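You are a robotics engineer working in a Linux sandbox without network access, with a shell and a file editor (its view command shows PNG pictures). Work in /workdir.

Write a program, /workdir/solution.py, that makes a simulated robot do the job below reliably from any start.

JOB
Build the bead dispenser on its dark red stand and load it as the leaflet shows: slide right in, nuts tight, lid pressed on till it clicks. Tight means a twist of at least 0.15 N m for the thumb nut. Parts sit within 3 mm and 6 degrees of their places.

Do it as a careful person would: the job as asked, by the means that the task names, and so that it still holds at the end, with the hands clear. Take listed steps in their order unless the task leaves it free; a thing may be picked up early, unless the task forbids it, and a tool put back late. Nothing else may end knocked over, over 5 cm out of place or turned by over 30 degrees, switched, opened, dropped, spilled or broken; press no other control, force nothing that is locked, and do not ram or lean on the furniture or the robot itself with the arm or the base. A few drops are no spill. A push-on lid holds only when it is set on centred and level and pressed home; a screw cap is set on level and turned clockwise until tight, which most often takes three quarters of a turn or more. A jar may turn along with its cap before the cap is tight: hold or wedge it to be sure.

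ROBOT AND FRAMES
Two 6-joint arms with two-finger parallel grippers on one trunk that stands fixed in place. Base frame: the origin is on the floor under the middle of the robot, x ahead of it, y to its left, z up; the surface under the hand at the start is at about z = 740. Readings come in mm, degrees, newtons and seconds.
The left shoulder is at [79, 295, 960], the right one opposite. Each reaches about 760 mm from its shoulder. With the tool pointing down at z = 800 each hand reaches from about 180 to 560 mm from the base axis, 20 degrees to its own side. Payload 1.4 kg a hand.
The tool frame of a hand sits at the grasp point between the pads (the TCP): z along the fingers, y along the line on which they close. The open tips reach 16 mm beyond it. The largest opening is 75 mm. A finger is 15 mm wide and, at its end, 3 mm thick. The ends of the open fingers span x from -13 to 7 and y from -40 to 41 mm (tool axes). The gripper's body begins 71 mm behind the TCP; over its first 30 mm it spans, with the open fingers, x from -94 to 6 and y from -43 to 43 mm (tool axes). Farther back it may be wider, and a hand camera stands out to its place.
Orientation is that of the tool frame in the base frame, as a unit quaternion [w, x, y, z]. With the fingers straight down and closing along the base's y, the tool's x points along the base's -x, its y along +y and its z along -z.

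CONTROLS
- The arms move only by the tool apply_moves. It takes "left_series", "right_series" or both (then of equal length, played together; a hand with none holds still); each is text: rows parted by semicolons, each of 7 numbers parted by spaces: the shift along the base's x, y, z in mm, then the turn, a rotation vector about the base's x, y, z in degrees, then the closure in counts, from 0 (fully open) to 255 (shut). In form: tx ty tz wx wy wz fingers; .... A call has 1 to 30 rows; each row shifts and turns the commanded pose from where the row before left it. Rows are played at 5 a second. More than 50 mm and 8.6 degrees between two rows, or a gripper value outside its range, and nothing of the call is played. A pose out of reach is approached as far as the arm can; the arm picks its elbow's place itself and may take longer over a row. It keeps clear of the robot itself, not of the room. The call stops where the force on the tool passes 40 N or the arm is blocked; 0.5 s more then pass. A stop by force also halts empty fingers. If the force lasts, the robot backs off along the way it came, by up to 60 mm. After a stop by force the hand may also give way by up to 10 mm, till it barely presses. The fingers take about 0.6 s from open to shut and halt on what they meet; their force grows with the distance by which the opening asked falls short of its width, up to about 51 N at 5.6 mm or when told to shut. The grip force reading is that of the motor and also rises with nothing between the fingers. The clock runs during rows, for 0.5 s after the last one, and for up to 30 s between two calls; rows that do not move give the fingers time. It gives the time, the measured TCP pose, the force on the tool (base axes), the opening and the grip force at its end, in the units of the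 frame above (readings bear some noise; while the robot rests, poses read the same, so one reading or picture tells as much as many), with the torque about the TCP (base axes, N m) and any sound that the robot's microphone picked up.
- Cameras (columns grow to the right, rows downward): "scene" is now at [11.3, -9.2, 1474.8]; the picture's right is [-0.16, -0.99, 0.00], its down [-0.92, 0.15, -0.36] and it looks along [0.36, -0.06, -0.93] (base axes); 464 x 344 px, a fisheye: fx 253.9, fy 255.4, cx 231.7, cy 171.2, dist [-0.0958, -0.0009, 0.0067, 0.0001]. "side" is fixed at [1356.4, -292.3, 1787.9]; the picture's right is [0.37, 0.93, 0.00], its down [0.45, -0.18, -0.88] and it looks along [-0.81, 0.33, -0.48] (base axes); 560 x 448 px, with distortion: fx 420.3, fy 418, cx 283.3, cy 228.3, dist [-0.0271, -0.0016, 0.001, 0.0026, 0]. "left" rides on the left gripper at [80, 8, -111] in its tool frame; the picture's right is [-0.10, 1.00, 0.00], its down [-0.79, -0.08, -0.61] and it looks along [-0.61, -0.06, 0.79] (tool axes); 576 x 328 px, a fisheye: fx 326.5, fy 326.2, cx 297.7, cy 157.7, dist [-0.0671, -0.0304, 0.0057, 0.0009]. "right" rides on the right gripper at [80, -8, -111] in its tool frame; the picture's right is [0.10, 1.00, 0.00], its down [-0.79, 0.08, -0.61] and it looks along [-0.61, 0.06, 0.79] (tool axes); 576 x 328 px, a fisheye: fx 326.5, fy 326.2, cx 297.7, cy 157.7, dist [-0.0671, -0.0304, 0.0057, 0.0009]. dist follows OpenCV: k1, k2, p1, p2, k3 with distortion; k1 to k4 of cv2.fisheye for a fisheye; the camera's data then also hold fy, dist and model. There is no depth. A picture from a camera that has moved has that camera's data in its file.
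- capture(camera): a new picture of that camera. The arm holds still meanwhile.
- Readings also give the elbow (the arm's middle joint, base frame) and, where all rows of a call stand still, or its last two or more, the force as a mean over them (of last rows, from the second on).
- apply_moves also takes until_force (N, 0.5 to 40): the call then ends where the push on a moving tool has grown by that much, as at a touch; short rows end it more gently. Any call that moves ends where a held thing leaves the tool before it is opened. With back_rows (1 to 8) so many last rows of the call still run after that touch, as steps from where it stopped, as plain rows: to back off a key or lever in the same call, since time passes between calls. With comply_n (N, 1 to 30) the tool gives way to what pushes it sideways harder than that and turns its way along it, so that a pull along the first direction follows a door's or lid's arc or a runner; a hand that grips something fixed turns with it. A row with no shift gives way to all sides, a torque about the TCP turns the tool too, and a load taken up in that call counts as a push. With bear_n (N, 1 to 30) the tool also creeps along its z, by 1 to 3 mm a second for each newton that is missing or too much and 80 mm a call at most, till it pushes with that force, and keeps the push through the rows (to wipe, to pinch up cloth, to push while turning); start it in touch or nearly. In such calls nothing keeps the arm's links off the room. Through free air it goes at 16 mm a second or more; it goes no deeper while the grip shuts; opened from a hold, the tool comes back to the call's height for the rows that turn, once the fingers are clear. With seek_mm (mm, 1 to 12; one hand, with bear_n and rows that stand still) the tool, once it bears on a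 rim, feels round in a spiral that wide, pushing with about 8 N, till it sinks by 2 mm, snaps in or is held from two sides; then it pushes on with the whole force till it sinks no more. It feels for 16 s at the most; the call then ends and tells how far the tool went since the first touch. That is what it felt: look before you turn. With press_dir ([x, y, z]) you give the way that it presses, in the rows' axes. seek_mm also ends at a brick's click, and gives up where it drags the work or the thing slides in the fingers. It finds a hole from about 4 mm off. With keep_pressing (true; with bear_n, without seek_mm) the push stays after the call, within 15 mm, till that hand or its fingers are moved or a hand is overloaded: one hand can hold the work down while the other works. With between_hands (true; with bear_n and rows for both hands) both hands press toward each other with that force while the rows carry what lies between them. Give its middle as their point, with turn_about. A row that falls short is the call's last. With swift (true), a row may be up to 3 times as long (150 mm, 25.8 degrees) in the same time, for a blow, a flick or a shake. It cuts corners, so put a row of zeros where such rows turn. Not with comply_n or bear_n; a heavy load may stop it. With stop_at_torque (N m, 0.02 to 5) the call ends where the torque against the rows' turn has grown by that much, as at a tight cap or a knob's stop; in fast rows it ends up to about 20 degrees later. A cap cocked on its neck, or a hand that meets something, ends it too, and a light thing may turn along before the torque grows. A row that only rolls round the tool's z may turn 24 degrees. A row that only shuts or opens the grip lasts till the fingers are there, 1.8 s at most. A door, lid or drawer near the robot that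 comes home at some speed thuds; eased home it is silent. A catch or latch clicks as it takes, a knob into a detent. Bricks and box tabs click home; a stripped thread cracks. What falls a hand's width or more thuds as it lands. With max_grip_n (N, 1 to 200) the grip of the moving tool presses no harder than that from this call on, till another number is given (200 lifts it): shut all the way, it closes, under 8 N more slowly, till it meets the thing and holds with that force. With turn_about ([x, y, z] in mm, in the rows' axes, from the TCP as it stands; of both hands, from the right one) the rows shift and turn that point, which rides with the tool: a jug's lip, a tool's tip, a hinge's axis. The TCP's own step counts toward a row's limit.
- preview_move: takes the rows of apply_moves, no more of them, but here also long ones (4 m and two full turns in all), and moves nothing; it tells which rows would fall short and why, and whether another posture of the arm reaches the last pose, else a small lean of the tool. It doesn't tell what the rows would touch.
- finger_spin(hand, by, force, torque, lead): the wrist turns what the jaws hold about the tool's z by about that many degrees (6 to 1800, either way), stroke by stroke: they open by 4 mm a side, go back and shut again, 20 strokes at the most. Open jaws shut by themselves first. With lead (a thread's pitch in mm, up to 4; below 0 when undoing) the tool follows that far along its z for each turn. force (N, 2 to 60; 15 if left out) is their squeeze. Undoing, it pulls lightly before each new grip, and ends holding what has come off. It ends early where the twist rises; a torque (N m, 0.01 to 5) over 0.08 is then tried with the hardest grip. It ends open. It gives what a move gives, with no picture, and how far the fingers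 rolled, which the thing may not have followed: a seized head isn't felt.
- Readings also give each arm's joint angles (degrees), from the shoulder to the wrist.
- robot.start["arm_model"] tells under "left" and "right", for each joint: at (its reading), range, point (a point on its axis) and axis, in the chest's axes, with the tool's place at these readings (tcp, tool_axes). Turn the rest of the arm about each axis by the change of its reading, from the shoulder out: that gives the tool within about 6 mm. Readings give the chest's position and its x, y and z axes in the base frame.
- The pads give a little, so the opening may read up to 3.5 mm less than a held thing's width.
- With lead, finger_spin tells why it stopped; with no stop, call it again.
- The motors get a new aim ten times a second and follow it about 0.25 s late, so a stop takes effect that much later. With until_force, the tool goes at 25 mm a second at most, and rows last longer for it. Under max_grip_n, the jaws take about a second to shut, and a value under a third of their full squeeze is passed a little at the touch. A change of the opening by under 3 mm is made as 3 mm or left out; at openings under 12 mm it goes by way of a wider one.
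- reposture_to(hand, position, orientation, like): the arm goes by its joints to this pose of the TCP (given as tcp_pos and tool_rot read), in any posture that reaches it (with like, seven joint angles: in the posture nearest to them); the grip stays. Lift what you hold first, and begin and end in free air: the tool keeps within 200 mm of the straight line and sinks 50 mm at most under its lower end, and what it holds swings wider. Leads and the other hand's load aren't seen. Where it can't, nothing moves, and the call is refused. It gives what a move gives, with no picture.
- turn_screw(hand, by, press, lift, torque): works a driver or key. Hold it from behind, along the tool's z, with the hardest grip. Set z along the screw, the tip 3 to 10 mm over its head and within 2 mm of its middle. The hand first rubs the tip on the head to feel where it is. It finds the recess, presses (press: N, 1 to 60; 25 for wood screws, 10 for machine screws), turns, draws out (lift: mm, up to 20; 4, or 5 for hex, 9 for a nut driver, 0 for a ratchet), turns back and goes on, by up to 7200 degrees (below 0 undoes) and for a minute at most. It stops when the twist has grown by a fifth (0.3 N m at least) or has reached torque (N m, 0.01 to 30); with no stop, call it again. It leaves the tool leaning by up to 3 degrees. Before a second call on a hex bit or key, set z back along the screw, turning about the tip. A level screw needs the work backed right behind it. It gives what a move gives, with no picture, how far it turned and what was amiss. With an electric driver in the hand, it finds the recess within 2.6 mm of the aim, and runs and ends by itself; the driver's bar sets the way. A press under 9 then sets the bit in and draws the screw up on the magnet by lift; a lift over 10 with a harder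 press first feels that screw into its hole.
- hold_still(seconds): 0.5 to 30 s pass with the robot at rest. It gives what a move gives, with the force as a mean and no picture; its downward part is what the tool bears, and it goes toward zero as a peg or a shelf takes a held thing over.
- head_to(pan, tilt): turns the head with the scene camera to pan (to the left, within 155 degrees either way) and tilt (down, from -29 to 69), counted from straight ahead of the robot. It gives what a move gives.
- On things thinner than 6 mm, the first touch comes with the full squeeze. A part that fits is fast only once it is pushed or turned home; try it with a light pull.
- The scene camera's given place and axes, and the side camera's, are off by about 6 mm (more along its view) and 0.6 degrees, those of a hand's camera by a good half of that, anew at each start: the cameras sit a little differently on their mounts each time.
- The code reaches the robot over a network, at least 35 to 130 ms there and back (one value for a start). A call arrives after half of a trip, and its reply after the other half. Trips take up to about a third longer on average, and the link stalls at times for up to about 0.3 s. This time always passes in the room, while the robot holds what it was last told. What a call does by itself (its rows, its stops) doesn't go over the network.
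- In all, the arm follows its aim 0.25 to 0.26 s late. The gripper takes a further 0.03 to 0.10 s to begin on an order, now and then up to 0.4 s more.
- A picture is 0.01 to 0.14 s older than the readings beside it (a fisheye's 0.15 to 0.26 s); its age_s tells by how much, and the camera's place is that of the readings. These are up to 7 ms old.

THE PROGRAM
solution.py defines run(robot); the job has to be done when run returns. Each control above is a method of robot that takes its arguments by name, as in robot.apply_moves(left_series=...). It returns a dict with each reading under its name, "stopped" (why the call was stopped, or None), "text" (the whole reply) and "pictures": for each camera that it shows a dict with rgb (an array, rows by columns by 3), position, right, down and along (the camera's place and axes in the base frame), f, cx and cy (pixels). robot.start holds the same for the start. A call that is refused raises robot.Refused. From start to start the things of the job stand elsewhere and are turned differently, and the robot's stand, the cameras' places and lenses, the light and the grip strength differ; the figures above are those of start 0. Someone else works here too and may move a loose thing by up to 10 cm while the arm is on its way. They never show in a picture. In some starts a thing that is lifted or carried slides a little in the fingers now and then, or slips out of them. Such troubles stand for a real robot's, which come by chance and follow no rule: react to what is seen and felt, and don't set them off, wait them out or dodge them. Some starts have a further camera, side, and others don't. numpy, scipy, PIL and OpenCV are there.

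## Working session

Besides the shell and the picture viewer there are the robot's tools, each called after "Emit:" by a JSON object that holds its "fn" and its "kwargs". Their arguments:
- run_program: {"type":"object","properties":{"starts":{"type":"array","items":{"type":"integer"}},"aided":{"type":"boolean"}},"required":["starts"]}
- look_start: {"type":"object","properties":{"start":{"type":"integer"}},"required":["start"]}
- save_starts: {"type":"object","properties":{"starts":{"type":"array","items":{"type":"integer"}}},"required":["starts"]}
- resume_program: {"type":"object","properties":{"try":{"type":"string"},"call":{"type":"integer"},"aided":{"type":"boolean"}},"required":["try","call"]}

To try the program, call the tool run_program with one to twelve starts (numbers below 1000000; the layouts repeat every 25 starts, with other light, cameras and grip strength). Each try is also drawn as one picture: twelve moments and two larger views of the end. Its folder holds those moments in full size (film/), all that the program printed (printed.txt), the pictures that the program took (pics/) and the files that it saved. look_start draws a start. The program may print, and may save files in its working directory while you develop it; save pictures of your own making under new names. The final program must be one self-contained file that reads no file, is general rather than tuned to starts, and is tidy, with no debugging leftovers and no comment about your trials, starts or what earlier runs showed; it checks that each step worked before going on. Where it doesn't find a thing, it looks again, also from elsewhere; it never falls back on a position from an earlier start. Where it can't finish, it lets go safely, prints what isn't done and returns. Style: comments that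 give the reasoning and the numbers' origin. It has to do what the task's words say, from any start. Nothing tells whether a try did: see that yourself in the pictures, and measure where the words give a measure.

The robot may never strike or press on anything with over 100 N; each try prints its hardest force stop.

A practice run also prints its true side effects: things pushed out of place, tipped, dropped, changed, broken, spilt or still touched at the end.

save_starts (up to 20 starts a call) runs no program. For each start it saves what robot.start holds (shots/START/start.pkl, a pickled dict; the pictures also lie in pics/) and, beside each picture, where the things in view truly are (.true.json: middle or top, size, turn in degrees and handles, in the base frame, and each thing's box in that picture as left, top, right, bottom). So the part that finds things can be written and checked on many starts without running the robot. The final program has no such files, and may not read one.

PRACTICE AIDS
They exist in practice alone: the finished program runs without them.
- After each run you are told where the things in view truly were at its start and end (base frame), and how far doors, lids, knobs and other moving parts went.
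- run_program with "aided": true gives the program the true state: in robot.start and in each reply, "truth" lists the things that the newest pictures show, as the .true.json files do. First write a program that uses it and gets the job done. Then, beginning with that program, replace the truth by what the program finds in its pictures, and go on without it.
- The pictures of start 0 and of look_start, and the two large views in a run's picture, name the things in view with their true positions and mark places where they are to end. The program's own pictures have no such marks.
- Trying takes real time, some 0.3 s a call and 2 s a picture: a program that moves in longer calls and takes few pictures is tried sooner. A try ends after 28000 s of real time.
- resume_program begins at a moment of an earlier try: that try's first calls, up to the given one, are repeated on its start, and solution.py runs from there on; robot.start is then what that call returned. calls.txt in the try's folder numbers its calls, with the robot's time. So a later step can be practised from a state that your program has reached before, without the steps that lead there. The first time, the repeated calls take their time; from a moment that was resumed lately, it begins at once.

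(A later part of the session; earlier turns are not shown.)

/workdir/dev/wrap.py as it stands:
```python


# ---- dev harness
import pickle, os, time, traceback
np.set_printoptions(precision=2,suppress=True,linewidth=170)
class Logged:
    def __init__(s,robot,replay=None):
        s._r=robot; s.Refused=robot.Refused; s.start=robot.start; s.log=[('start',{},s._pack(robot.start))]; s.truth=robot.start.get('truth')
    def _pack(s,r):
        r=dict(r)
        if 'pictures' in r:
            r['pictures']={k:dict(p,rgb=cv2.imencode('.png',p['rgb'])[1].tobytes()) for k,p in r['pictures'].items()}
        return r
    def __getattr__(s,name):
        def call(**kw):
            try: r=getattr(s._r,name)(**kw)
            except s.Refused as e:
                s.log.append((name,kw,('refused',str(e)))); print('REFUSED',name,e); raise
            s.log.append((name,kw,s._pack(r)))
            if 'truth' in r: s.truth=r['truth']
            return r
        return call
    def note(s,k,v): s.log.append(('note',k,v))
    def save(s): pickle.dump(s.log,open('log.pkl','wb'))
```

```bash
cd /workdir; ls; wc -l src/*.py; cat build.sh; cat src/f_cell.py
```

```text
__pycache__
build.sh
dev
pics
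runs
shots
solution.py
src
start0
tmp
  166 src/a_geom.py
  217 src/b_shapes.py
  244 src/c_vision.py
  197 src/d_arm.py
  120 src/e_plan.py
  240 src/f_cell.py
  194 src/g_find.py
  280 src/h_handle.py
  382 src/i_job.py
 2040 total
#!/bin/bash
# ./build.sh -> final file (DEV lines stripped);  ./build.sh dev -> with the logging harness
cd /workdir
if [ "$1" = dev ]; then (echo 'import os; os.environ["OPENBLAS_NUM_THREADS"]="1"'; cat src/*.py dev/wrap.py dev/main.py) > solution.py
else cat src/*.py | grep -v '# DEV$' > solution.py; fi
python3 -m py_compile solution.py && wc -l solution.py


# ------------------------------------------------------------- the workplace

ROUND = ("nut", "cup", "tube", "bead", "lid")


def area_grid(pitch):
    """Table points in the stand's frame: the bench in front of the leaflets."""
    x, y = np.meshgrid(np.arange(-460, 581, pitch), np.arange(-360, 161, pitch))
    return np.stack([x, y, 0 * x], -1).astype(float)


class Part:
    def __init__(self, kind, T):
        self.kind, self.shape, self.T, self.done = kind, SHAPES[kind], T, False

    def prisms(self):
        T = self.T
        if self.kind == "slide":
            return [prism(T, half=(67.4, 16.9), top=21.4), prism(T, 56.5, corner=8, top=37)]
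        if self.kind == "cover":
            return [prism(T, half=(58, 40), top=6), prism(T, corner=17.5, top=20.7)]
        if self.kind == "rest":
            return [prism(T, half=(75, 25), top=12)]
        r, top = {"nut": (11, 14), "cup": (22, 18.6), "tube": (20, 82), "bead": (10, 20), "lid": (21, 13)}[self.kind]
        return [prism(T, corner=r, top=top)]

    def balls(self):
        """Balls, in the part's frame, that cover its underside."""
        if self.kind == "slide":
            return np.array([(x, y, 5, 5) for x in np.linspace(-64, 64, 7) for y in (-13, 13)])
        if self.kind == "cover":
            return np.array([(x, y, 3, 3) for x in np.linspace(-56, 56, 5) for y in (-38, 0, 38)])
        r = GRIPS[self.kind][1] / 2 - 4
        return np.c_[circle(r, 4, n=6)[:, :3], np.full(6, 4)]


class Cell:
    """The two arms, the stand and the parts, as far as they are known."""

    def __init__(self, robot):
        self.robot = robot
        self.arms = {side: Arm(robot, side) for side in SIDE}
        self.stand, self.stand_shape = None, stand_shape()
        self.parts = []
        self.bare = np.zeros(area_grid(8).size // 3)    # 1: bare table, -1: clutter, 0: not seen

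    def on_stand(self, x, y, z, yaw=0.0):
        return self.stand @ upright([x, y, z], yaw)

    def block(self):
        return prism(self.stand, half=(59.8, 39.8), top=BLOCK_TOP)

    def board(self):
        return prism(self.stand, y=-29, half=(75, 78.8), top=BOARD_TOP)

    def obstacles(self, *but):
        # The robot's own beam, 8 mm larger than the head camera shows it.
        S, found = self.stand, [prism(np.eye(4), half=(180, 423), top=888)]
        if S is None:
            return found
        found += [self.block(), self.board(), prism(S, 34, -41.5, (13.5, 11.5), top=30)]
        found += [prism(S, x, y, corner=3, top=STUD_TOP) for x, y in STUDS]
        # The leaflets and a tray of samples stand in a row behind the stand.
        found += [prism(S, 250, 210, (350, 30), top=275), prism(S, -210, 245, (110, 100), top=85)]
        held = [arm.held for arm in self.arms.values()]
        for part in self.parts:
            if part not in but and part not in held:
                found += part.prisms()
        return found

    def clutter(self, point, within=75):
        """Things near a point that the fingers should rather not touch: the ring and
        whatever else was seen, taken to be as high as a capsule cup."""
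        cells = apply(self.stand, area_grid(8).reshape(-1, 3)[self.bare < 0])
        cells = cells[norm(cells[:, :2] - point[:2]) < within]
        return [prism(self.stand, *RING, corner=25, top=RING_TOP)] + [prism(pose(c), corner=3, top=28) for c in cells]

    def others(self, *but):
        """Shapes and poses of all that may hide something from a camera, the stand first."""
        return [(self.stand_shape, self.stand)] + [(p.shape, p.T) for p in self.parts if p not in but and p.shape]

    # ------------------------------------------------------------ moving about

    def balls(self, arm):
        """The hand, opened as it is or is about to be, and what it holds."""
        balls = hand_balls(arm.side, max(arm.opening, 75 * (1 - arm.closure / 255)))
        if arm.held:
            own = arm.held.balls()
            balls = np.vstack([balls, np.c_[apply(arm.grasp, own[:, :3]), own[:, 3]]])
        return balls

    def travel(self, arm, goal):
        """Takes the hand to a pose in free air, with the other arm out of the way."""
        for other in self.arms.values():
            if other is not arm:
                self.park(other)
        return self.follow(arm, goal)

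    def follow(self, arm, goal):
        """Tells whether the hand got to `goal`; if it doesn't at once, it tries higher ways."""
        for lowest in (0, 110, 230):
            far = difference(goal, arm.hand)
            if norm(far[:3]) > 220 or norm(far[3:]) > 20:
                arm.local, arm.anchored = np.eye(4), False
            arm.bias = np.zeros(6)
            path = route(arm, arm.hand, goal, self.balls(arm), self.obstacles(), lowest)
            # Three of the path's steps to a row, but a gentle start and end.
            n = len(path)
            chosen = sorted({1, 2, *range(4, n - 3, 3), n - 3, n - 2, n - 1} & set(range(n)))
            stopped = arm.go(*path[chosen], step=40)
            # Friction and sag leave a hand up to 5 mm and 4 degrees behind.
            lag = difference(arm.aim, arm.read)
            if not stopped and norm(lag[:3]) < 8 and norm(lag[3:]) < 4.5:
                arm.resync(0.4)
                return True
            print("LAG", lag, stopped)  # DEV
            if not stopped:
                # Either it presses on something, or rows fell short. Back in free air only the latter shows.
                arm.go(*path[:-8:-1])
                arm.resync(1)
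        return False

    def park(self, arm):
        s = SIDE[arm.side]
        place = shoulder(arm.side) + [130, 225 * s, 40]
        if norm(arm.hand[:3, 3] - place) > 30:
            self.follow(arm, hand_at(place, 60 * s, 0))

    # --------------------------------------------------------------- calibration

    def measure_mount(self, arm, views):
        """Places the camera in the hand by the outline of the fingers."""
        doubt, information, total = [4, 4, 4, 0.3, 0.3, 0.3], np.zeros((6, 6)), np.zeros(6)
        for view in views:
            view.T, view.hand = arm.nominal, None
            fit = view.fit_around(finger_shape(view.opening), np.eye(4), doubt, (-4, 0, 4), spread=8)
            if fit.score > 0.5:
                weight = np.linalg.inv(fit.cov)
                information += weight
                total += weight @ difference(fit.T, np.eye(4))
        if not information.any():
            return False
        arm.mount = inv(nudged(np.eye(4), np.linalg.solve(information, total))) @ arm.nominal
        return True

    def anchor(self, arm, view, q, learn=False):
        """Sets a view right by the stand, as far as that is in sight."""
        shape, others, centre = self.stand_shape, self.others()[1:], view.hand[:3, 3]
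        if not arm.sightings:
            fit = view.fit_around(shape, self.stand, [12, 12, 8, 3, 3, 4], (-16, 0, 16), others, 11)
        elif arm.anchored:
            fit = view.fit(shape, self.stand, [1.2, 1.2, 1, 0.3, 0.3, 0.3], others, 4, centre)
        else:
            doubt = np.array([2, 2, 2, 0.6, 0.6, 0.6]) * (2 if len(arm.sightings) < 3 else 1)
            fit = view.fit(shape, self.stand, doubt, others, 8, centre)
        view.anchor = fit  # DEV
        if fit.count < (12 if arm.anchored else 40) or fit.score < (0.4 if arm.anchored and fit.count > 50 else 0.55):
            return
        if learn and fit.count >= 40:
            fit = view.fit(shape, fit.T, [9, 9, 9, 4, 4, 4], others, 2)
        view.move_to(self.stand @ inv(fit.T) @ view.T)
        if learn and fit.count >= 40:
            arm.learn(q, view.hand, Fit(self.stand, cov=fit.cov))
        arm.anchored = True

    def look(self, arm, learn=False):
        """A view from the hand, as true as the stand in it can make it."""
        view = arm.picture()
        self.anchor(arm, view, arm.angles(), learn)
        arm.seen_at(view.hand)
        return view

    def viewpoint(self, arm, target, distance, elevation, turn=0.0):
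        """A hand pose within reach whose camera looks at `target`, or None.

        The camera looks down by `elevation`, and `turn` degrees to the left of
        the way from the shoulder. The fingers hide the middle of the picture's
        far half, so the target is put 10 degrees to the near side of its axis.
        """
        yaw = bearing(arm.side, target) + turn
        T = hand_at([0, 0, 0], yaw, 90 - elevation - 37.7 + 10)
        sight = upright([0, 0, 0], yaw)[:3, :3] @ rot([0, elevation, 0]) @ [distance, 0, 0]
        T = shifted(T, target - sight - (T @ arm.mount)[:3, 3])
        free = clearance(T[None], hand_balls(arm.side, 75), self.obstacles())[0] > 30
        return T if free and arm.slack(T) > 4 else None

    def sight(self, arm, hand):
        """Anchors the arm on its way to the pose `hand`.

        A leaning hand's camera looks over the stand rather than at it. So it
        looks from a little farther back, but with the wrist already set.
        """
        offsets = np.array(list(itertools.product((0, -50, -100, -150), (0, -60, 60), (0, 40))), float)
        yaw = yaw_of(hand @ upright([0, 0, 0], 90)) + 90
        options = pose(hand[:3, 3] + offsets @ rot(yaw * UP).T, hand[:3, :3])
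        fine = (arm.slack(options) > 3) & (clearance(options, self.balls(arm), self.obstacles()) > 20)
        best, view = (0.0, hand), arm.view
        for T, offset in zip(options[fine], offsets[fine]):
            view.hand, view.T, view.opening = T, T @ arm.mount, arm.opening
            others = [(arm.held.shape, T @ arm.grasp)] if arm.held else []
            merit = min(len(view.visible_edges(self.stand_shape, self.stand, view.surroundings(others))[0]), 110)
            if merit - 0.2 * norm(offset) > best[0]:
                best = merit - 0.2 * norm(offset), T
        self.travel(arm, best[1])
        return self.look(arm, learn=True)

    def calibrate(self, arm):
        """Looks at the stand from three sides, each time with another opening."""
        target, views = apply(self.stand, [0, -15, 45]), []
        choices = [(280, 50), (320, 42), (380, 35), (450, 32), (530, 28), (620, 26)]
        for turn, opening in ((0, 75), (40, 50), (-40, 30)):
            spots = (self.viewpoint(arm, target, d, e, turn * share) for d, e in choices for share in (1, 0.6))
            spot = next((T for T in spots if T is not None), None)
            if spot is not None:
                arm.closure = closure_for(opening)
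                self.travel(arm, spot)
                views.append((arm.picture(), arm.angles()))
        self.measure_mount(arm, [view for view, _ in views])
        for view, q in views:
            view.hand, arm.anchored = arm.model(q), False
            view.T = view.hand @ arm.mount
            self.anchor(arm, view, q, learn=True)
        arm.local, arm.anchored = np.eye(4), False
        return bool(arm.sightings)

    def find_stand(self, view):
        """The best fit of the stand to any dark red patch of about its size."""
        _, _, stats, middles = cv2.connectedComponentsWithStats((view.looks[RED] > 0.5).astype(np.uint8))
        best = Fit(None)
        for stat, middle in zip(stats[1:], middles[1:]):
            p = view.on_level(middle, TABLE + 50)
            area = stat[4] * (norm(p - view.T[:3, 3]) / view.lens.f[0]) ** 2
            if 2500 < area < 25000 and norm(p[:2]) < 950 and p[0] > 100:
                for yaw in range(-180, 1, 20):
                    fit = view.fit(self.stand_shape, upright([p[0], p[1], TABLE], yaw), [20, 20, 3, 0.3, 0.3, 15])
                    if fit.count > 60 and fit.score > best.score:
                        best = fit
        return best
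```

```bash
cd /workdir; cat src/h_handle.py
```

```text
# ---------------------------------------------------------- picking and placing

Plan = collections.namedtuple("Plan", "cost arm yaw lean goal", defaults=(np.inf, None, 0, 0, None))

# Squeeze in N: gentle on the thin cup and the beads, else all that the fingers
# have, since the slide hangs 56 mm off its knob and the lid has to be pressed.
SQUEEZE = {"cup": 25, "bead": 25}


def cheapest(take, put, turns):
    """Least cost, and the indices of turn, yaw and lean, of one grip that serves
    two places, where the part is turned by one of `turns` steps of YAWS."""
    total = np.array([take + np.roll(put, -turn, 0) for turn in turns])
    return total.min(), *np.unravel_index(total.argmin(), total.shape)


class Handler(Finder):

    def __init__(self, robot):
        super().__init__(robot)
        self.failures = []      # arm, place and hand yaw of each grip that went wrong

    def costs(self, arm, part, T, spare):
        """The costs of the grips on a part at T; the camera should see it past all else."""
        prisms = self.obstacles(part)
        sight = apply(grip_pose(part.kind, T, *ALL_GRIPS), np.outer(np.linspace(0.3, 0.7, 5), arm.mount[:3, 3]))
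        hidden = ramp(gaps(sight, prisms, table=False).min(-1), 15, 0).reshape(len(YAWS), len(LEANS))
        return grip_costs(arm, part.kind, T, prisms, self.clutter(T[:3, 3]), spare) + 6 * hidden

    def take_costs(self, arm, part):
        """What each grip costs where the part lies; one that failed is tried from another side."""
        cost = self.costs(arm, part, part.T, 7)
        for other, place, yaw in self.failures:
            if other is arm and norm(place - part.T[:3, 3]) < 30:
                cost += 4 * ramp(np.abs(wrap(yaw_of(part.T) + YAWS - yaw)), 50, 10)[:, None]
        return cost

    def plan(self, part, goals):
        """The cheapest way to take a part to one of the poses `goals` in one grip."""
        best = Plan()
        for arm in self.arms.values():
            take = self.take_costs(arm, part)
            for goal in goals if np.isfinite(take).any() else ():
                put = self.costs(arm, part, goal, 4)
                cost, k, i, j = cheapest(take, put, range(len(YAWS)) if part.kind in ROUND else [0])
                plan = Plan(cost, arm, YAWS[i], LEANS[j], goal @ upright([0, 0, 0], YAWS[k]))
                if part.kind == "bead":
                    # A ball may be picked up with one lean and let go with another.
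                    (i, j), (k, m) = (np.unravel_index(c.argmin(), c.shape) for c in (take, put))
                    turn = grip_pose("bead", goal, YAWS[k], LEANS[m]) @ inv(grip_pose("bead", np.eye(4), YAWS[i], LEANS[j]))
                    plan = Plan(take.min() + put.min(), arm, YAWS[i], LEANS[j],
                                twist(np.r_[0, 0, 0, rotvec(turn[:3, :3])], apply(goal, BEAD * UP)) @ pose(goal[:3, 3]))
                best = min(best, plan, key=lambda p: p.cost)
        return best

    def free_spots(self, part):
        """Places for a part's grip point on bare table, with the room around each."""
        grid = area_grid(8)
        points = apply(self.stand, grid.reshape(-1, 3))
        room = 8 * cv2.distanceTransform(np.uint8(self.bare >= 0).reshape(grid.shape[:2]), cv2.DIST_L2, 3).ravel()
        room = np.minimum(room, gaps(points + UP, self.obstacles(part), table=False))
        # The bench's front edge is 360 mm from the stand; nothing is put within 100 mm of it.
        room[(self.bare <= 0) | (grid[..., 1].ravel() < -260) | (points[:, 0] < 200)] = 0
        merit = np.minimum(room, 90) - 0.15 * np.abs(points[:, 1]) - 0.15 * np.abs(points[:, 0] - 380)
        merit[room < 35] = -np.inf
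        for _ in range(10):
            if np.isfinite(merit.max()):
                yield points[merit.argmax()]
                merit[norm(points - points[merit.argmax()]) < 70] = -np.inf

    def plan_aside(self, part, goals):
        """The way to a free spot on the table from which one of `goals` can be reached."""
        best, prisms, steps = Plan(), self.obstacles(part), np.arange(len(YAWS))
        takes = {arm: self.take_costs(arm, part) for arm in self.arms.values()}
        puts = {arm: np.min([self.costs(arm, part, goal, 4) for goal in goals], 0) for arm in self.arms.values()}
        for spot in self.free_spots(part):
            poses = upright(spot, YAWS) @ pose([-GRIPS[part.kind][0], 0, 0])
            here = {arm: grip_costs(arm, part.kind, poses[0], prisms) for arm in self.arms.values()}
            onward = np.min([[cheapest(puts[arm], here[arm], [k])[0] for k in steps] for arm in here], 0)
            if part.kind in ROUND:
                onward[:] = onward.min()
            balls = part.balls()
            room = (gaps(apply(poses, balls[:, :3]), prisms + self.clutter(spot, 170), table=False) - balls[:, 3]).min(1)
            onward += np.where(room > 10, 2 * ramp(room, 40, 10), np.inf)
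            for arm, k in itertools.product(here, steps):
                cost, _, i, j = cheapest(takes[arm], here[arm], [k])
                best = min(best, Plan(cost + onward[k], arm, YAWS[i], LEANS[j], poses[k]), key=lambda p: p.cost)
        return best

    # ------------------------------------------------------------------ picking

    def refit(self, arm, part, doubt=None, shifts=(0,)):
        """Fits a resting part in a new picture; `doubt` is the last fit's covariance.

        The stand isn't used here. That way the pictures taken on the way down
        share one frame, and together they tell how far off the part is.
        """
        view, others = arm.picture(), self.others(part)
        turn = 0.01 if part.kind in ROUND else 5
        if doubt is None:
            doubt = np.diag(np.square([5, 5, 4 if part.kind == "bead" else 2, 0.4, 0.4, turn]))
        doubt = doubt + np.diag(np.square([0.4, 0.4, 0.3, 0.1, 0.1, turn / 50]))
        fit = view.fit_around(part.shape, part.T, doubt, shifts, others, 8 if len(shifts) > 1 else 5.5)
        like = likeness(view, part.kind, fit, others)[0]
        print("  refit", round(fit.score, 2), round(like, 2), fit.count, difference(fit.T, part.T))  # DEV
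        if like < 0.25 or fit.score < 0.35 or fit.count < 15:
            return None
        part.T = fit.T
        return fit.cov

    def take(self, part, plan):
        """Grips a resting part, lifts it and measures how it sits in the hand."""
        arm, (x, width, _) = plan.arm, GRIPS[part.kind]
        print("TAKE", part.kind, arm.side, round(plan.cost, 1), plan.lean, plan.yaw, part.T[:3, 3])  # DEV

        def grip(above):
            return shifted(grip_pose(part.kind, upright(part.T[:3, 3], yaw_of(part.T)), plan.yaw, plan.lean), above * UP)

        def missed(why):
            self.failures.append((arm, part.T[:3, 3], yaw_of(part.T) + plan.yaw))
            arm.jaws(width + 14)
            arm.go(way_up(arm, arm.hand, grip(HOVER)[2, 3])[-1])
            arm.resync(1)
            return Lost(part, why)

        arm.closure = closure_for(width + 14)
        for _ in range(3):
            if not self.travel(arm, grip(HOVER)):
                raise missed("the hand can't get there")
            before = part.T
            doubt = self.refit(arm, part, None, (-9, 0, 9))
            if doubt is None:
                raise missed("it isn't where it was")
            if norm(difference(part.T, before)[:3]) < 6:
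                break
        for above in (15, 0):
            stopped = arm.go(grip(above))
            if not above and not stopped:
                arm.settle(grip(0), 0.8, tries=3)
            if stopped or norm(difference(arm.hand, grip(above))[:3]) > (9 if above else 4):
                raise missed("the hand can't get down to it")
            nearer = self.refit(arm, part, doubt)
            doubt = doubt if nearer is None else nearer
        arm.settle(grip(0), 1.2, tries=2)
        arm.jaws(0, max_grip_n=SQUEEZE.get(part.kind, 200))
        print("  closed", arm.opening, difference(arm.hand, grip(0))[:3])  # DEV
        # The pads give, so the opening reads up to 3.5 mm short.
        if not -4.5 < arm.opening - width < 2:
            raise missed("the fingers didn't close on it")
        grasp = inv(arm.hand) @ part.T
        arm.held, arm.grasp = part, shifted(grasp, [0, -apply(grasp, [x, 0, 0])[1], 0])
        arm.go(shifted(arm.hand, HOVER * UP))
        self.check_grasp(arm, self.look(arm))

    def check_grasp(self, arm, view):
        """Fits the held part in the picture and updates its pose in the hand.

        The fingers hide its flanks, so its size tells little about its distance;
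        that stays as it was measured on the table, unless it has slid.
        """
        part, centre = arm.held, view.hand[:3, 3]
        others, along = self.others(part), (centre - view.T[:3, 3]) / norm(centre - view.T[:3, 3])
        tilt, turn = (0.01 if part.kind == "bead" else 1.5), (0.01 if part.kind in ROUND else 2)
        doubt = np.diag(np.square([1.5, 1.5, 1.5, tilt, tilt, turn]))
        doubt[:3, :3] -= (1.5 ** 2 - 0.15 ** 2) * np.outer(along, along)
        fit = view.fit(part.shape, part.T, doubt, others, 5.5, centre)
        if fit.score < 0.4:
            wide = view.fit_around(part.shape, part.T, [3, 3, 3, 3 * tilt, 3 * tilt, 2 * turn], (-8, -4, 0, 4, 8), others, 8, centre)
            print("   WIDE", round(fit.score, 2), round(wide.score, 2), difference(wide.T, part.T))  # DEV
            fit = wide if wide.score > fit.score + 0.15 else fit
        print("   held", round(fit.score, 2), fit.count, difference(fit.T, part.T), "anchor", round(view.anchor.score, 2), view.anchor.count)  # DEV
        if fit.score > 0.3 and fit.count >= 15:
            part.T, arm.grasp = fit.T, inv(view.hand) @ fit.T

    def fetch(self, kind, goals):
        """Picks up a part so that it can go to one of `goals`; gives the arm and that goal."""
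        for _ in range(4):
            loose = [p for p in self.parts if p.kind == kind and not p.done]
            plan, part = min(((self.plan(p, goals), p) for p in loose), key=lambda option: option[0].cost)
            detour, other = min(((self.plan_aside(p, goals), p) for p in loose), key=lambda option: option[0].cost)
            # Setting a part down on the way has to be worth a second grip.
            if plan.cost < detour.cost + 4:
                self.take(part, plan)
                return plan.arm, plan.goal
            if not detour.arm:
                break
            self.set_aside(other, detour)
        raise Stuck(f"no hand can take the {kind} to its place")

    # ------------------------------------------------------------------ placing

    def carry(self, arm, T, step=6.0, **options):
        """Moves the held part straight to T; gives how far from there it got."""
        arm.go(T @ inv(arm.grasp), step=step, **options)
        return difference(arm.hand @ arm.grasp, T)

    def lower(self, arm, T, lag=6.5):
        """Sends the held part down to T in steps of 2 mm; gives the last step's pose.

        It ends at a click, at a push of 24 N, or where the part stays `lag` mm
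        behind: friction accounts for 2 mm of that, and each further mm is a push
        of 0.7 N with the arm stretched out and of 2 N with it bent. The push would
        drive a leaning hand outward and tip it, so each step steers it back.
        """
        arm.bias[2], top = 0, difference(arm.hand @ arm.grasp, T)[2]
        for above in np.linspace(top, 0, 2 + int(abs(top) / 2))[1:]:
            error = self.carry(arm, shifted(T, above * UP))
            print("     low", round(above, 1), error, arm.reply[arm.side + "_force"])  # DEV
            if error[2] > lag or "snap" in arm.reply["text"] or arm.reply[arm.side + "_force"][2] > 24:
                break
            arm.bias = np.clip(arm.bias - error * [0.6, 0.6, 0, 0.4, 0.4, 0.4], -lag, lag)
        return shifted(T, above * UP)

    def let_go(self, arm):
        """Stops pushing, opens and rises clear of the part.

        It opens by 4 mm a side, but by 10 on top of the tube, where there is room.
        """
        arm.play(between(arm.side, arm.aim, arm.read, 12))
        part = arm.unhand()
        arm.jaws(GRIPS[part.kind][1] + (20 if part.kind in ("tube", "lid") else 8))
        arm.go(way_up(arm, arm.hand, arm.hand[2, 3] + HOVER)[-1])

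    def set_down(self, arm, T):
        for _ in range(3):
            if self.travel(arm, shifted(T, HOVER * UP) @ inv(arm.grasp)):
                break
            self.bare[norm(apply(self.stand, area_grid(8).reshape(-1, 3)) - T[:3, 3]) < 50] = -1
            T = self.spot_for(arm)
        self.check_grasp(arm, self.look(arm))
        # A descending hand stops 1 to 2 mm short, and the table's height is known to 2 mm.
        self.carry(arm, shifted(T, -3 * UP))
        part = arm.held
        self.let_go(arm)
        part.T = upright([*part.T[:2, 3], T[2, 3]], yaw_of(part.T) if part.kind not in ROUND else 0)

    def spot_for(self, arm):
        """The free spot and turn at which the hand can best set down what it holds."""
        options = []
        for spot in self.free_spots(arm.held):
            poses = upright(spot, YAWS) @ pose([-GRIPS[arm.held.kind][0], 0, 0])
            hands, balls = poses @ inv(arm.grasp), self.balls(arm)
            room = (gaps(apply(hands, balls[:, :3]), self.obstacles(), table=False) - balls[:, 3]).min(1)
            room = np.minimum(room, 3 * arm.slack(hands))
            options.append((room.max(), poses[room.argmax()]))
        if not options:
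            raise Stuck("there is no free spot on the table")
        return max(options, key=lambda option: option[0])[1]

    def put_back(self, arm):
        """Sets the held part down on the table, and gives it."""
        part = arm.held
        arm.go(way_up(arm, arm.hand, arm.hand[2, 3] + HOVER)[-1])
        self.set_down(arm, self.spot_for(arm))
        return part

    def set_aside(self, part, plan):
        print("ASIDE", plan.goal[:3, 3])  # DEV
        self.take(part, plan)
        self.set_down(plan.arm, plan.goal)

    def bring(self, arm, T):
        """Takes the held part to 10 mm above T, and anchors the arm on the way."""
        self.sight(arm, shifted(T, 10 * UP) @ inv(arm.grasp))
        self.check_grasp(arm, arm.view)
        self.follow(arm, shifted(T, 10 * UP) @ inv(arm.grasp))
        self.check_grasp(arm, self.look(arm))

    def line_up(self, arm, T, lever=0.0):
        """Holds the part at T, as truly as the pictures can tell."""
        for _ in range(3):
            arm.go(T @ inv(arm.grasp))
            arm.settle(T @ inv(arm.grasp), 0.6, lever, 4)
            self.check_grasp(arm, self.look(arm))
            error = difference(arm.held.T, T)
            print("  line", error, self.true_error(arm.held))  # DEV
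            if norm(error[:2]) + lever * np.radians(abs(error[5])) < 1 and abs(error[2]) < 2:
                return
```

```bash
cd /workdir; cat src/i_job.py
```

```text
# -------------------------------------------------------------------- the job

class Guesses:
    """Where a hole may truly be, counted from where the pictures put it.

    They are off by about 2 mm along the line of sight and by 0.7 mm across it.
    """

    def __init__(self, arm, place):
        random, sight = np.random.default_rng(0), place[:3, 3] - (arm.hand @ arm.mount)[:3, 3]
        self.spots = random.normal(0, 0.7, (2000, 3)) + np.outer(random.normal(0, 2, 2000), sight / norm(sight))
        self.odds, self.heights = np.ones(2000), []

    @property
    def level(self):
        """The height of the rim."""
        return max(self.heights, default=0.0)

    def missed(self, at, on_top):
        """A part has come down at `at`, so the hole is over a millimetre from there.
        If it rests flat `on_top`, its height also tells the error along the line of sight."""
        self.odds *= 0.2 + ramp(norm(self.spots[:, :2] - at[:2]), 0.6, 1.5)
        self.heights += [at[2]] * bool(on_top)

    def best(self):
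        odds = self.odds
        if self.heights:
            odds = odds * (0.05 + np.exp(-0.5 * ((self.spots[:, 2] - self.level) / 0.5) ** 2))
        near = np.exp(-0.5 * (norm(self.spots[:400, None, :2] - self.spots[:, :2]) / 0.8) ** 2)
        return self.spots[(near @ odds).argmax()] * [1, 1, 0]


class Job(Handler):

    def prepare(self):
        """Finds the stand, calibrates both arms on it and finds the parts."""
        for arm in self.arms.values():
            self.park(arm)
        best = Fit(None)
        for pan, tilt in ((0, 55), (-30, 55), (30, 55), (0, 42), (-50, 45), (50, 45)):
            self.robot.head_to(pan=pan, tilt=tilt)
            time.sleep(0.3)
            picture = self.robot.capture(camera="scene")["pictures"]["scene"]
            best = max(best, self.find_stand(View(picture, camera_pose(picture))), key=lambda fit: fit.score)
            print("stand", best.score, None if best.T is None else (best.T[:3, 3], yaw_of(best.T)))  # DEV
            if best.score > 0.6:
                break
        if best.score < 0.3:
            raise Stuck("can't find the stand")
        self.stand = upright([*best.T[:2, 3], TABLE], yaw_of(best.T))
        for arm in self.arms.values():
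            if not any(self.calibrate(arm) for _ in range(2)):
                raise Stuck(f"the {arm.side} camera can't make out the stand")
            print(arm.side, "mount", difference(arm.mount, arm.nominal), "off", arm.errors)  # DEV
        self.search()

    def clear_place(self, kind, goal):
        """Sets aside what lies in a part's place, such as a bead in the ring."""
        for part in [p for p in self.parts if not p.done and p.kind not in (kind, "rest")]:
            if part.T[2, 3] > goal[2, 3] - 10 and norm(part.T[:2, 3] - goal[:2, 3]) < (GRIPS[kind][1] + GRIPS[part.kind][1]) / 2 + 6:
                plan = self.plan_aside(part, [self.on_stand(0, 0, TUBE_TOP)])
                if not plan.arm:
                    raise Stuck(f"the {part.kind} is in the way")
                self.set_aside(part, plan)

    def insert(self, arm, goal, entry, depth, lever=0.0):
        """Gets the held part, which hovers there, past the rim `entry` mm above its place.

        It is lined up and sent `depth` mm farther. The arm gives, so if it lands
        on the rim it just stays there. It is then circled a little, and if that
        doesn't help, lifted and tried again where the hole now most likely is.
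        """
        rim = shifted(goal, entry * UP)
        guesses, aim = Guesses(arm, rim), rim
        for _ in range(10):
            self.line_up(arm, shifted(aim, 5 * UP), lever)
            low = self.lower(arm, shifted(aim, -depth * UP))
            for circled in (False, True):
                if circled:
                    turns = np.arange(1, 15) * np.pi / 3.5
                    arm.go(*[nudged(low, [r * np.cos(t), r * np.sin(t), 0, 0, 0, (lever > 0) * np.sin(1.5 * t)]) @ inv(arm.grasp)
                             for r, t in zip(np.linspace(1, 2.5, 14), turns)], low @ inv(arm.grasp))
                    self.lower(arm, shifted(aim, -depth * UP))
                self.check_grasp(arm, self.look(arm))
                at = difference(arm.held.T, rim)[:3]
                if lever:
                    at[2] = apply(arm.held.T, arm.held.balls()[:, :3] * [1, 1, 0])[:, 2].max() - rim[2, 3]
                print("  PECK", difference(aim, rim)[:2], circled, "at", at, arm.reply[arm.side + "_force"], self.true_error(arm.held))  # DEV
                # In the hole a part gets at least 4 mm lower than on the rim.
                if at[2] < guesses.level - 2.7 and norm(at[:2]) < 4:
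                    return
                guesses.missed(at, arm.held.kind == "nut" and norm(at[:2]) < 4)
            aim = shifted(rim, guesses.best())
            arm.bias[:] = 0
            self.carry(arm, shifted(arm.held.T, (6 - at[2]) * UP))
        raise Lost(self.put_back(arm), "it didn't go in, and needs a new grip")

    def confirm(self, arm, part, place, within=2.5):
        """Whether a part shows in its place, from where the hand is or from other sides."""
        for turn in (None, 35, -35, 0):
            if turn is not None:
                self.look_at(arm, place[:3, 3], turn)
            doubt = [2, 2, 1, 2, 2, 0.01 if part.kind in ROUND else 2]
            fit = self.look(arm).fit(part.shape, place, doubt, self.others(part), 5.5)
            error = difference(fit.T, place)
            print("  left", part.kind, round(fit.score, 2), fit.count, error, self.true_error(Part(part.kind, fit.T)))  # DEV
            if fit.score > 0.35 and fit.count >= 15 and norm(error[:3]) < within and norm(error[3:]) < 4.5:
                return True
        return False

    def leave(self, arm, place):
        """Lets go. Gives the part if it stays in its place, else notes where it is."""
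        part = arm.held
        self.let_go(arm)
        if self.confirm(arm, part, place):
            part.T, part.done = place, True
            return part
        doubt = [6, 6, 6, 8, 8, 0.01 if part.kind in ROUND else 6]
        fit = arm.view.fit_around(part.shape, place, doubt, (-8, 0, 8), self.others(part), 8)
        if fit.score < 0.5:
            raise Lost(part, "it didn't stay in its place")
        part.T = fit.T
        return None

    def look_at(self, arm, point, turn, ways=((230, 50), (280, 42), (340, 35), (420, 30))):
        """Takes the hand to where it sees a point, at one of the distances and elevations `ways`."""
        spots = (self.viewpoint(arm, point, d, e, turn * share) for share in (1, 0.5, 0) for d, e in ways)
        spot = next((T for T in spots if T is not None), None)
        return spot is not None and self.travel(arm, spot)

    def merge(self, part):
        """From now on a fitted part counts toward the stand's outline."""
        self.stand_shape = self.stand_shape.joined(part.shape, apply(inv(self.stand), part.T[:3, 3]))
        part.shape = None

    def fit_slide(self):
        # It is lowered in 5 mm short of the channel's end, and pushed 5 mm past it.
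        arm, goal = self.fetch("slide", [self.on_stand(SLIDE_HOME + 5, 0, CHANNEL_FLOOR)])
        self.bring(arm, shifted(goal, 27 * UP))
        self.insert(arm, goal, BLOCK_TOP - CHANNEL_FLOOR, 7, lever=60)
        self.carry(arm, goal)
        for x in (-5, -2.5):
            self.carry(arm, self.on_stand(SLIDE_HOME + x, 0, CHANNEL_FLOOR))
        part = self.leave(arm, self.on_stand(SLIDE_HOME, 0, CHANNEL_FLOOR))
        if part:
            self.merge(part)
        return part

    def fit_cover(self):
        arm, goal = self.fetch("cover", [self.on_stand(0, 0, BLOCK_TOP, yaw) for yaw in (0, 180)])
        self.bring(arm, shifted(goal, 21 * UP))
        self.insert(arm, goal, STUD_TOP - BLOCK_TOP, 7, lever=53)
        self.carry(arm, shifted(goal, -2 * UP))
        part = self.leave(arm, goal)
        if part:
            self.merge(part)
        return part

    def fit_nut(self, stud):
        """Sets a nut on a stud, where it sinks freely by 5 mm, and screws it down."""
        place = self.on_stand(*stud, COVER_TOP)
        arm, goal = self.fetch("nut", [place])
        self.bring(arm, shifted(goal, 15 * UP))
        self.insert(arm, goal, STUD_TOP - COVER_TOP, 8)
        self.carry(arm, shifted(goal, (NUT_STARTED - 2) * UP))
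        nut = self.leave(arm, shifted(place, NUT_STARTED * UP))
        if nut:
            nut.T = place
            if not any(self.tighten(nut) for _ in range(3)):
                raise Stuck("a nut doesn't get tight")
        return nut

    def stroke_range(self, nut):
        """The arm and lean that can swing farthest about a nut, and the ends of that swing."""
        best = (-np.inf,)
        for arm in self.arms.values():
            cost = grip_costs(arm, "nut", nut.T, self.obstacles(nut), spare=5)
            for lean in LEANS[LEANS >= 0]:
                free = np.tile(cost[:, LEANS == lean].ravel() - lean / 10 < 4, 2)
                for i, yaw in enumerate(YAWS):
                    n = np.argmin(np.r_[free[i:i + 25], False])
                    if n > 4 and n - lean / 8 > best[0]:
                        best = n - lean / 8, arm, lean, yaw, YAWS[i] + 5 * (n - 1)
        if len(best) == 1:
            raise Stuck("no hand can turn the nut")
        return best[1:]

    def tighten(self, nut):
        """Turns a nut clockwise, stroke by stroke, until it resists with over 0.2 N m.

        The hand leans, so it swings about the stud instead of rolling its wrist.
        A free nut reads only the joints' friction, about 0.07 N m. On a seated
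        one the pads slip over the knurl, and the twist swings between next to
        nothing and 0.4 to 0.7 N m. So near the end of the thread, which takes 6
        turns, it is read every 6 degrees, and three high readings mean tight.
        """
        arm, lean, low, high = self.stroke_range(nut)
        print("TIGHTEN", arm.side, lean, low, high)  # DEV

        def at(yaw, above):
            return shifted(grip_pose("nut", nut.T, yaw, lean), above * UP)

        def twist_felt():
            return arm.reply[arm.side + "_ft_torque"][2]

        yaw, turns, free, hard, wary = (low + high) / 2, 0.0, [0.1], 0, True
        arm.closure = closure_for(32)
        self.sight(arm, at(yaw, 35))
        self.follow(arm, at(yaw, 30))
        self.look(arm)
        arm.go(at(yaw, 3))
        self.look(arm)
        while hard < 3 and turns < 10:
            arm.go(*[at(a, 2) for a in np.linspace(yaw, high, 5)], step=36)
            arm.resync(0.4)
            arm.jaws(0, max_grip_n=200)
            if arm.opening < 15:
                break
            hard, limit = 0, np.median(free) + 0.21
            if wary or turns > 5.7:
                for yaw in np.arange(high - 6, low - 1, -6):
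                    arm.go(at(yaw, 1), step=15)
                    hard += twist_felt() > limit
                    print("     tq", yaw, twist_felt(), arm.opening)  # DEV
                    if hard == 3 or arm.opening < 15:
                        break
                wary = hard > 0
            else:
                stopped = arm.go(*[at(a, 1) for a in np.linspace(high, low, 5)], step=28, stop_at_torque=0.3)
                yaw = low + wrap(yaw_of(arm.hand @ inv(at(low, 0))))
                wary = bool(stopped) or twist_felt() > limit - 0.08
                free += [twist_felt()] * (not wary)
            turns += max(high - yaw, 20) / 360
            print("  turn", round(high - yaw), round(turns, 1), hard, arm.opening, arm.reply[arm.side + "_ft_torque"], arm.reply[arm.side + "_force"], (arm.reply["stopped"] or "")[:60])  # DEV
            arm.jaws(32)
        arm.jaws(32)
        arm.go(at(yaw, HOVER))
        # Should it resist early, a picture has to show that it is down on the cover.
        return hard == 3 and (turns > 5.5 or self.confirm(arm, nut, nut.T))

    def fit_cup(self):
        place = self.on_stand(*RING, BOARD_TOP)
        self.clear_place("cup", place)
        arm, goal = self.fetch("cup", [place])
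        # On its way down it passes within a millimetre of the chute's lip, 26 mm up.
        outward = -0.8 * self.stand[:3, 1]
        self.bring(arm, shifted(goal, 30 * UP))
        self.line_up(arm, shifted(goal, 30 * UP + outward))
        self.carry(arm, shifted(goal, 12 * UP + outward))
        self.insert(arm, goal, RING_TOP - BOARD_TOP, 8)
        return self.leave(arm, goal)

    def fit_tube(self):
        arm, goal = self.fetch("tube", [self.on_stand(0, 0, COVER_TOP)])
        self.bring(arm, shifted(goal, 20 * UP))
        self.insert(arm, goal, SOCKET_TOP - COVER_TOP, 7)
        self.lower(arm, shifted(goal, -3 * UP))
        return self.leave(arm, goal)

    @property
    def tube(self):
        return next(part for part in self.parts if part.kind == "tube")

    def over_tube(self, arm, goal):
        """Brings the held part above `goal`, and gives that pose set right by the
        tube's mouth: the tube has a degree or two of play in its socket."""
        self.bring(arm, shifted(goal, 10 * UP))
        tube, mouth = self.tube, [0, 0, TUBE_TOP - COVER_TOP]
        fit = arm.view.fit(tube.shape, tube.T, [0.5, 0.5, 0.7, 0.8, 0.8, 0.01], self.others(tube), 5.5)
        print("  mouth", round(fit.score, 2), fit.count, apply(fit.T, mouth) - apply(tube.T, mouth))  # DEV
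        return shifted(goal, apply(fit.T, mouth) - apply(tube.T, mouth)) if fit.score > 0.4 else goal

    def load_bead(self):
        arm, goal = self.fetch("bead", [self.on_stand(0, 0, TUBE_TOP + 2)])
        # Opening fingers would catch the tube's rim, so their tips stay 6 mm above it.
        hand = goal @ inv(arm.grasp)
        tips = hand[2, 3] - tip_depth(180 - tilt_of(hand)) - TABLE - TUBE_TOP
        goal = self.over_tube(arm, shifted(goal, max(0, 6 - tips) * UP))
        bead = arm.held
        try:
            self.line_up(arm, goal)
            self.let_go(arm)
        except Lost:
            # The mouth is 5 mm wider than a bead all round, so one that slips here falls in.
            if norm(bead.T[:2, 3] - goal[:2, 3]) > 5:
                raise
        bead.T, bead.done, bead.shape = self.on_stand(0, 0, CHANNEL_FLOOR), True, None
        if not self.confirm(arm, self.tube, self.tube.T, 4):
            raise Stuck("the tube is no longer in its socket")
        return bead

    def count_beads(self):
        """Checks that the tube holds all three beads, and loads any that went astray."""
        if self.third_bead_shows():
            return True
        counted = next(part for part in self.parts if part.kind == "bead" and part.done)
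        self.parts.remove(counted)
        try:
            self.search([self.stand[:3, 3]], strict=True)
        except Stuck:
            print("The top bead doesn't show in the tube, but none lies about either.")
            self.parts.append(counted)
            return True
        self.attempt(self.load_bead)
        return False

    def third_bead_shows(self):
        """Whether the pile of beads reaches above the socket, which takes all three.

        From 15 degrees above, the purple cover isn't in the background. The milky
        wall pales the bead, so its colour is compared with that higher up.
        """
        top = apply(self.stand, [0, 0, CHANNEL_FLOOR + 5 * BEAD + 3])
        for turn, arm in itertools.product((0, 35, -35), sorted(self.arms.values(), key=lambda a: radius(a.side, top))):
            if self.look_at(arm, top, turn, ((240, 15), (300, 15), (380, 15))):
                view = self.look(arm)
                bead, empty = (view.at(view.looks[PURPLE], top + circle(3, z, n=8)[:, :3]).mean() for z in (0, 30))
                print("  PILE", arm.side, turn, round(bead, 2), round(empty, 2))  # DEV
                if bead > empty + 0.3:
                    return True
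        return False

    def fit_lid(self):
        """Presses the lid on until it clicks, which takes about 13 N."""
        arm, goal = self.fetch("lid", [self.on_stand(0, 0, LID_HOME)])
        goal = self.over_tube(arm, goal)
        guesses, aim = Guesses(arm, goal), goal
        for _ in range(5):
            self.line_up(arm, shifted(aim, 10 * UP))
            self.lower(arm, shifted(aim, -36 * UP), 32)
            if "snap" in arm.reply["text"]:
                lid = arm.held
                self.let_go(arm)
                if not self.confirm(arm, lid, goal, 4):
                    raise Stuck("the lid clicked, but doesn't show on the tube")
                return lid
            guesses.missed(difference(arm.hand @ arm.grasp, goal)[:3], False)
            aim = shifted(goal, guesses.best())
            arm.bias[:] = 0
        raise Lost(self.put_back(arm), "it didn't click, and needs a new grip")

    def attempt(self, step):
        """Repeats a step until it has worked; a lost part is searched for first."""
        for _ in range(6):
            try:
                if step():
                    return
            except Lost as trouble:
                print("Looking again for the", trouble)
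                self.parts.remove(trouble.part)
                self.search([trouble.part.T[:3, 3]])
        raise Stuck("it went wrong six times")

    def withdraw(self):
        """Sets down what a hand still holds, and parks both hands."""
        moves = [functools.partial(self.put_back, arm) for arm in self.arms.values() if arm.held]
        for move in moves + [functools.partial(self.park, arm) for arm in self.arms.values()]:
            try:
                move()
            except (Lost, Stuck, self.robot.Refused) as trouble:
                print(f"Trouble while withdrawing ({trouble}).")


def run(robot):
    job = Job(robot)
    steps = [("slide", job.fit_slide), ("cover", job.fit_cover)]
    steps += [(f"nut {n}", functools.partial(job.fit_nut, stud)) for n, stud in enumerate(STUDS, 1)]
    steps += [("catch cup", job.fit_cup), ("tube", job.fit_tube)]
    steps += [(f"bead {n}", job.load_bead) for n in (1, 2, 3)]
    steps += [("count of the beads", job.count_beads), ("lid", job.fit_lid)]
    try:
        job.prepare()
        while steps:
            print("STEP", steps[0][0], job.arms["left"].reply["clock"])  # DEV
            job.attempt(steps[0][1])
            steps.pop(0)
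        print("Done: the dispenser is built and loaded.")
    except (Stuck, robot.Refused, np.linalg.LinAlgError) as trouble:
        print(f"Stopped ({trouble}). Not done:", ", ".join(name for name, _ in steps))
    job.withdraw()
```

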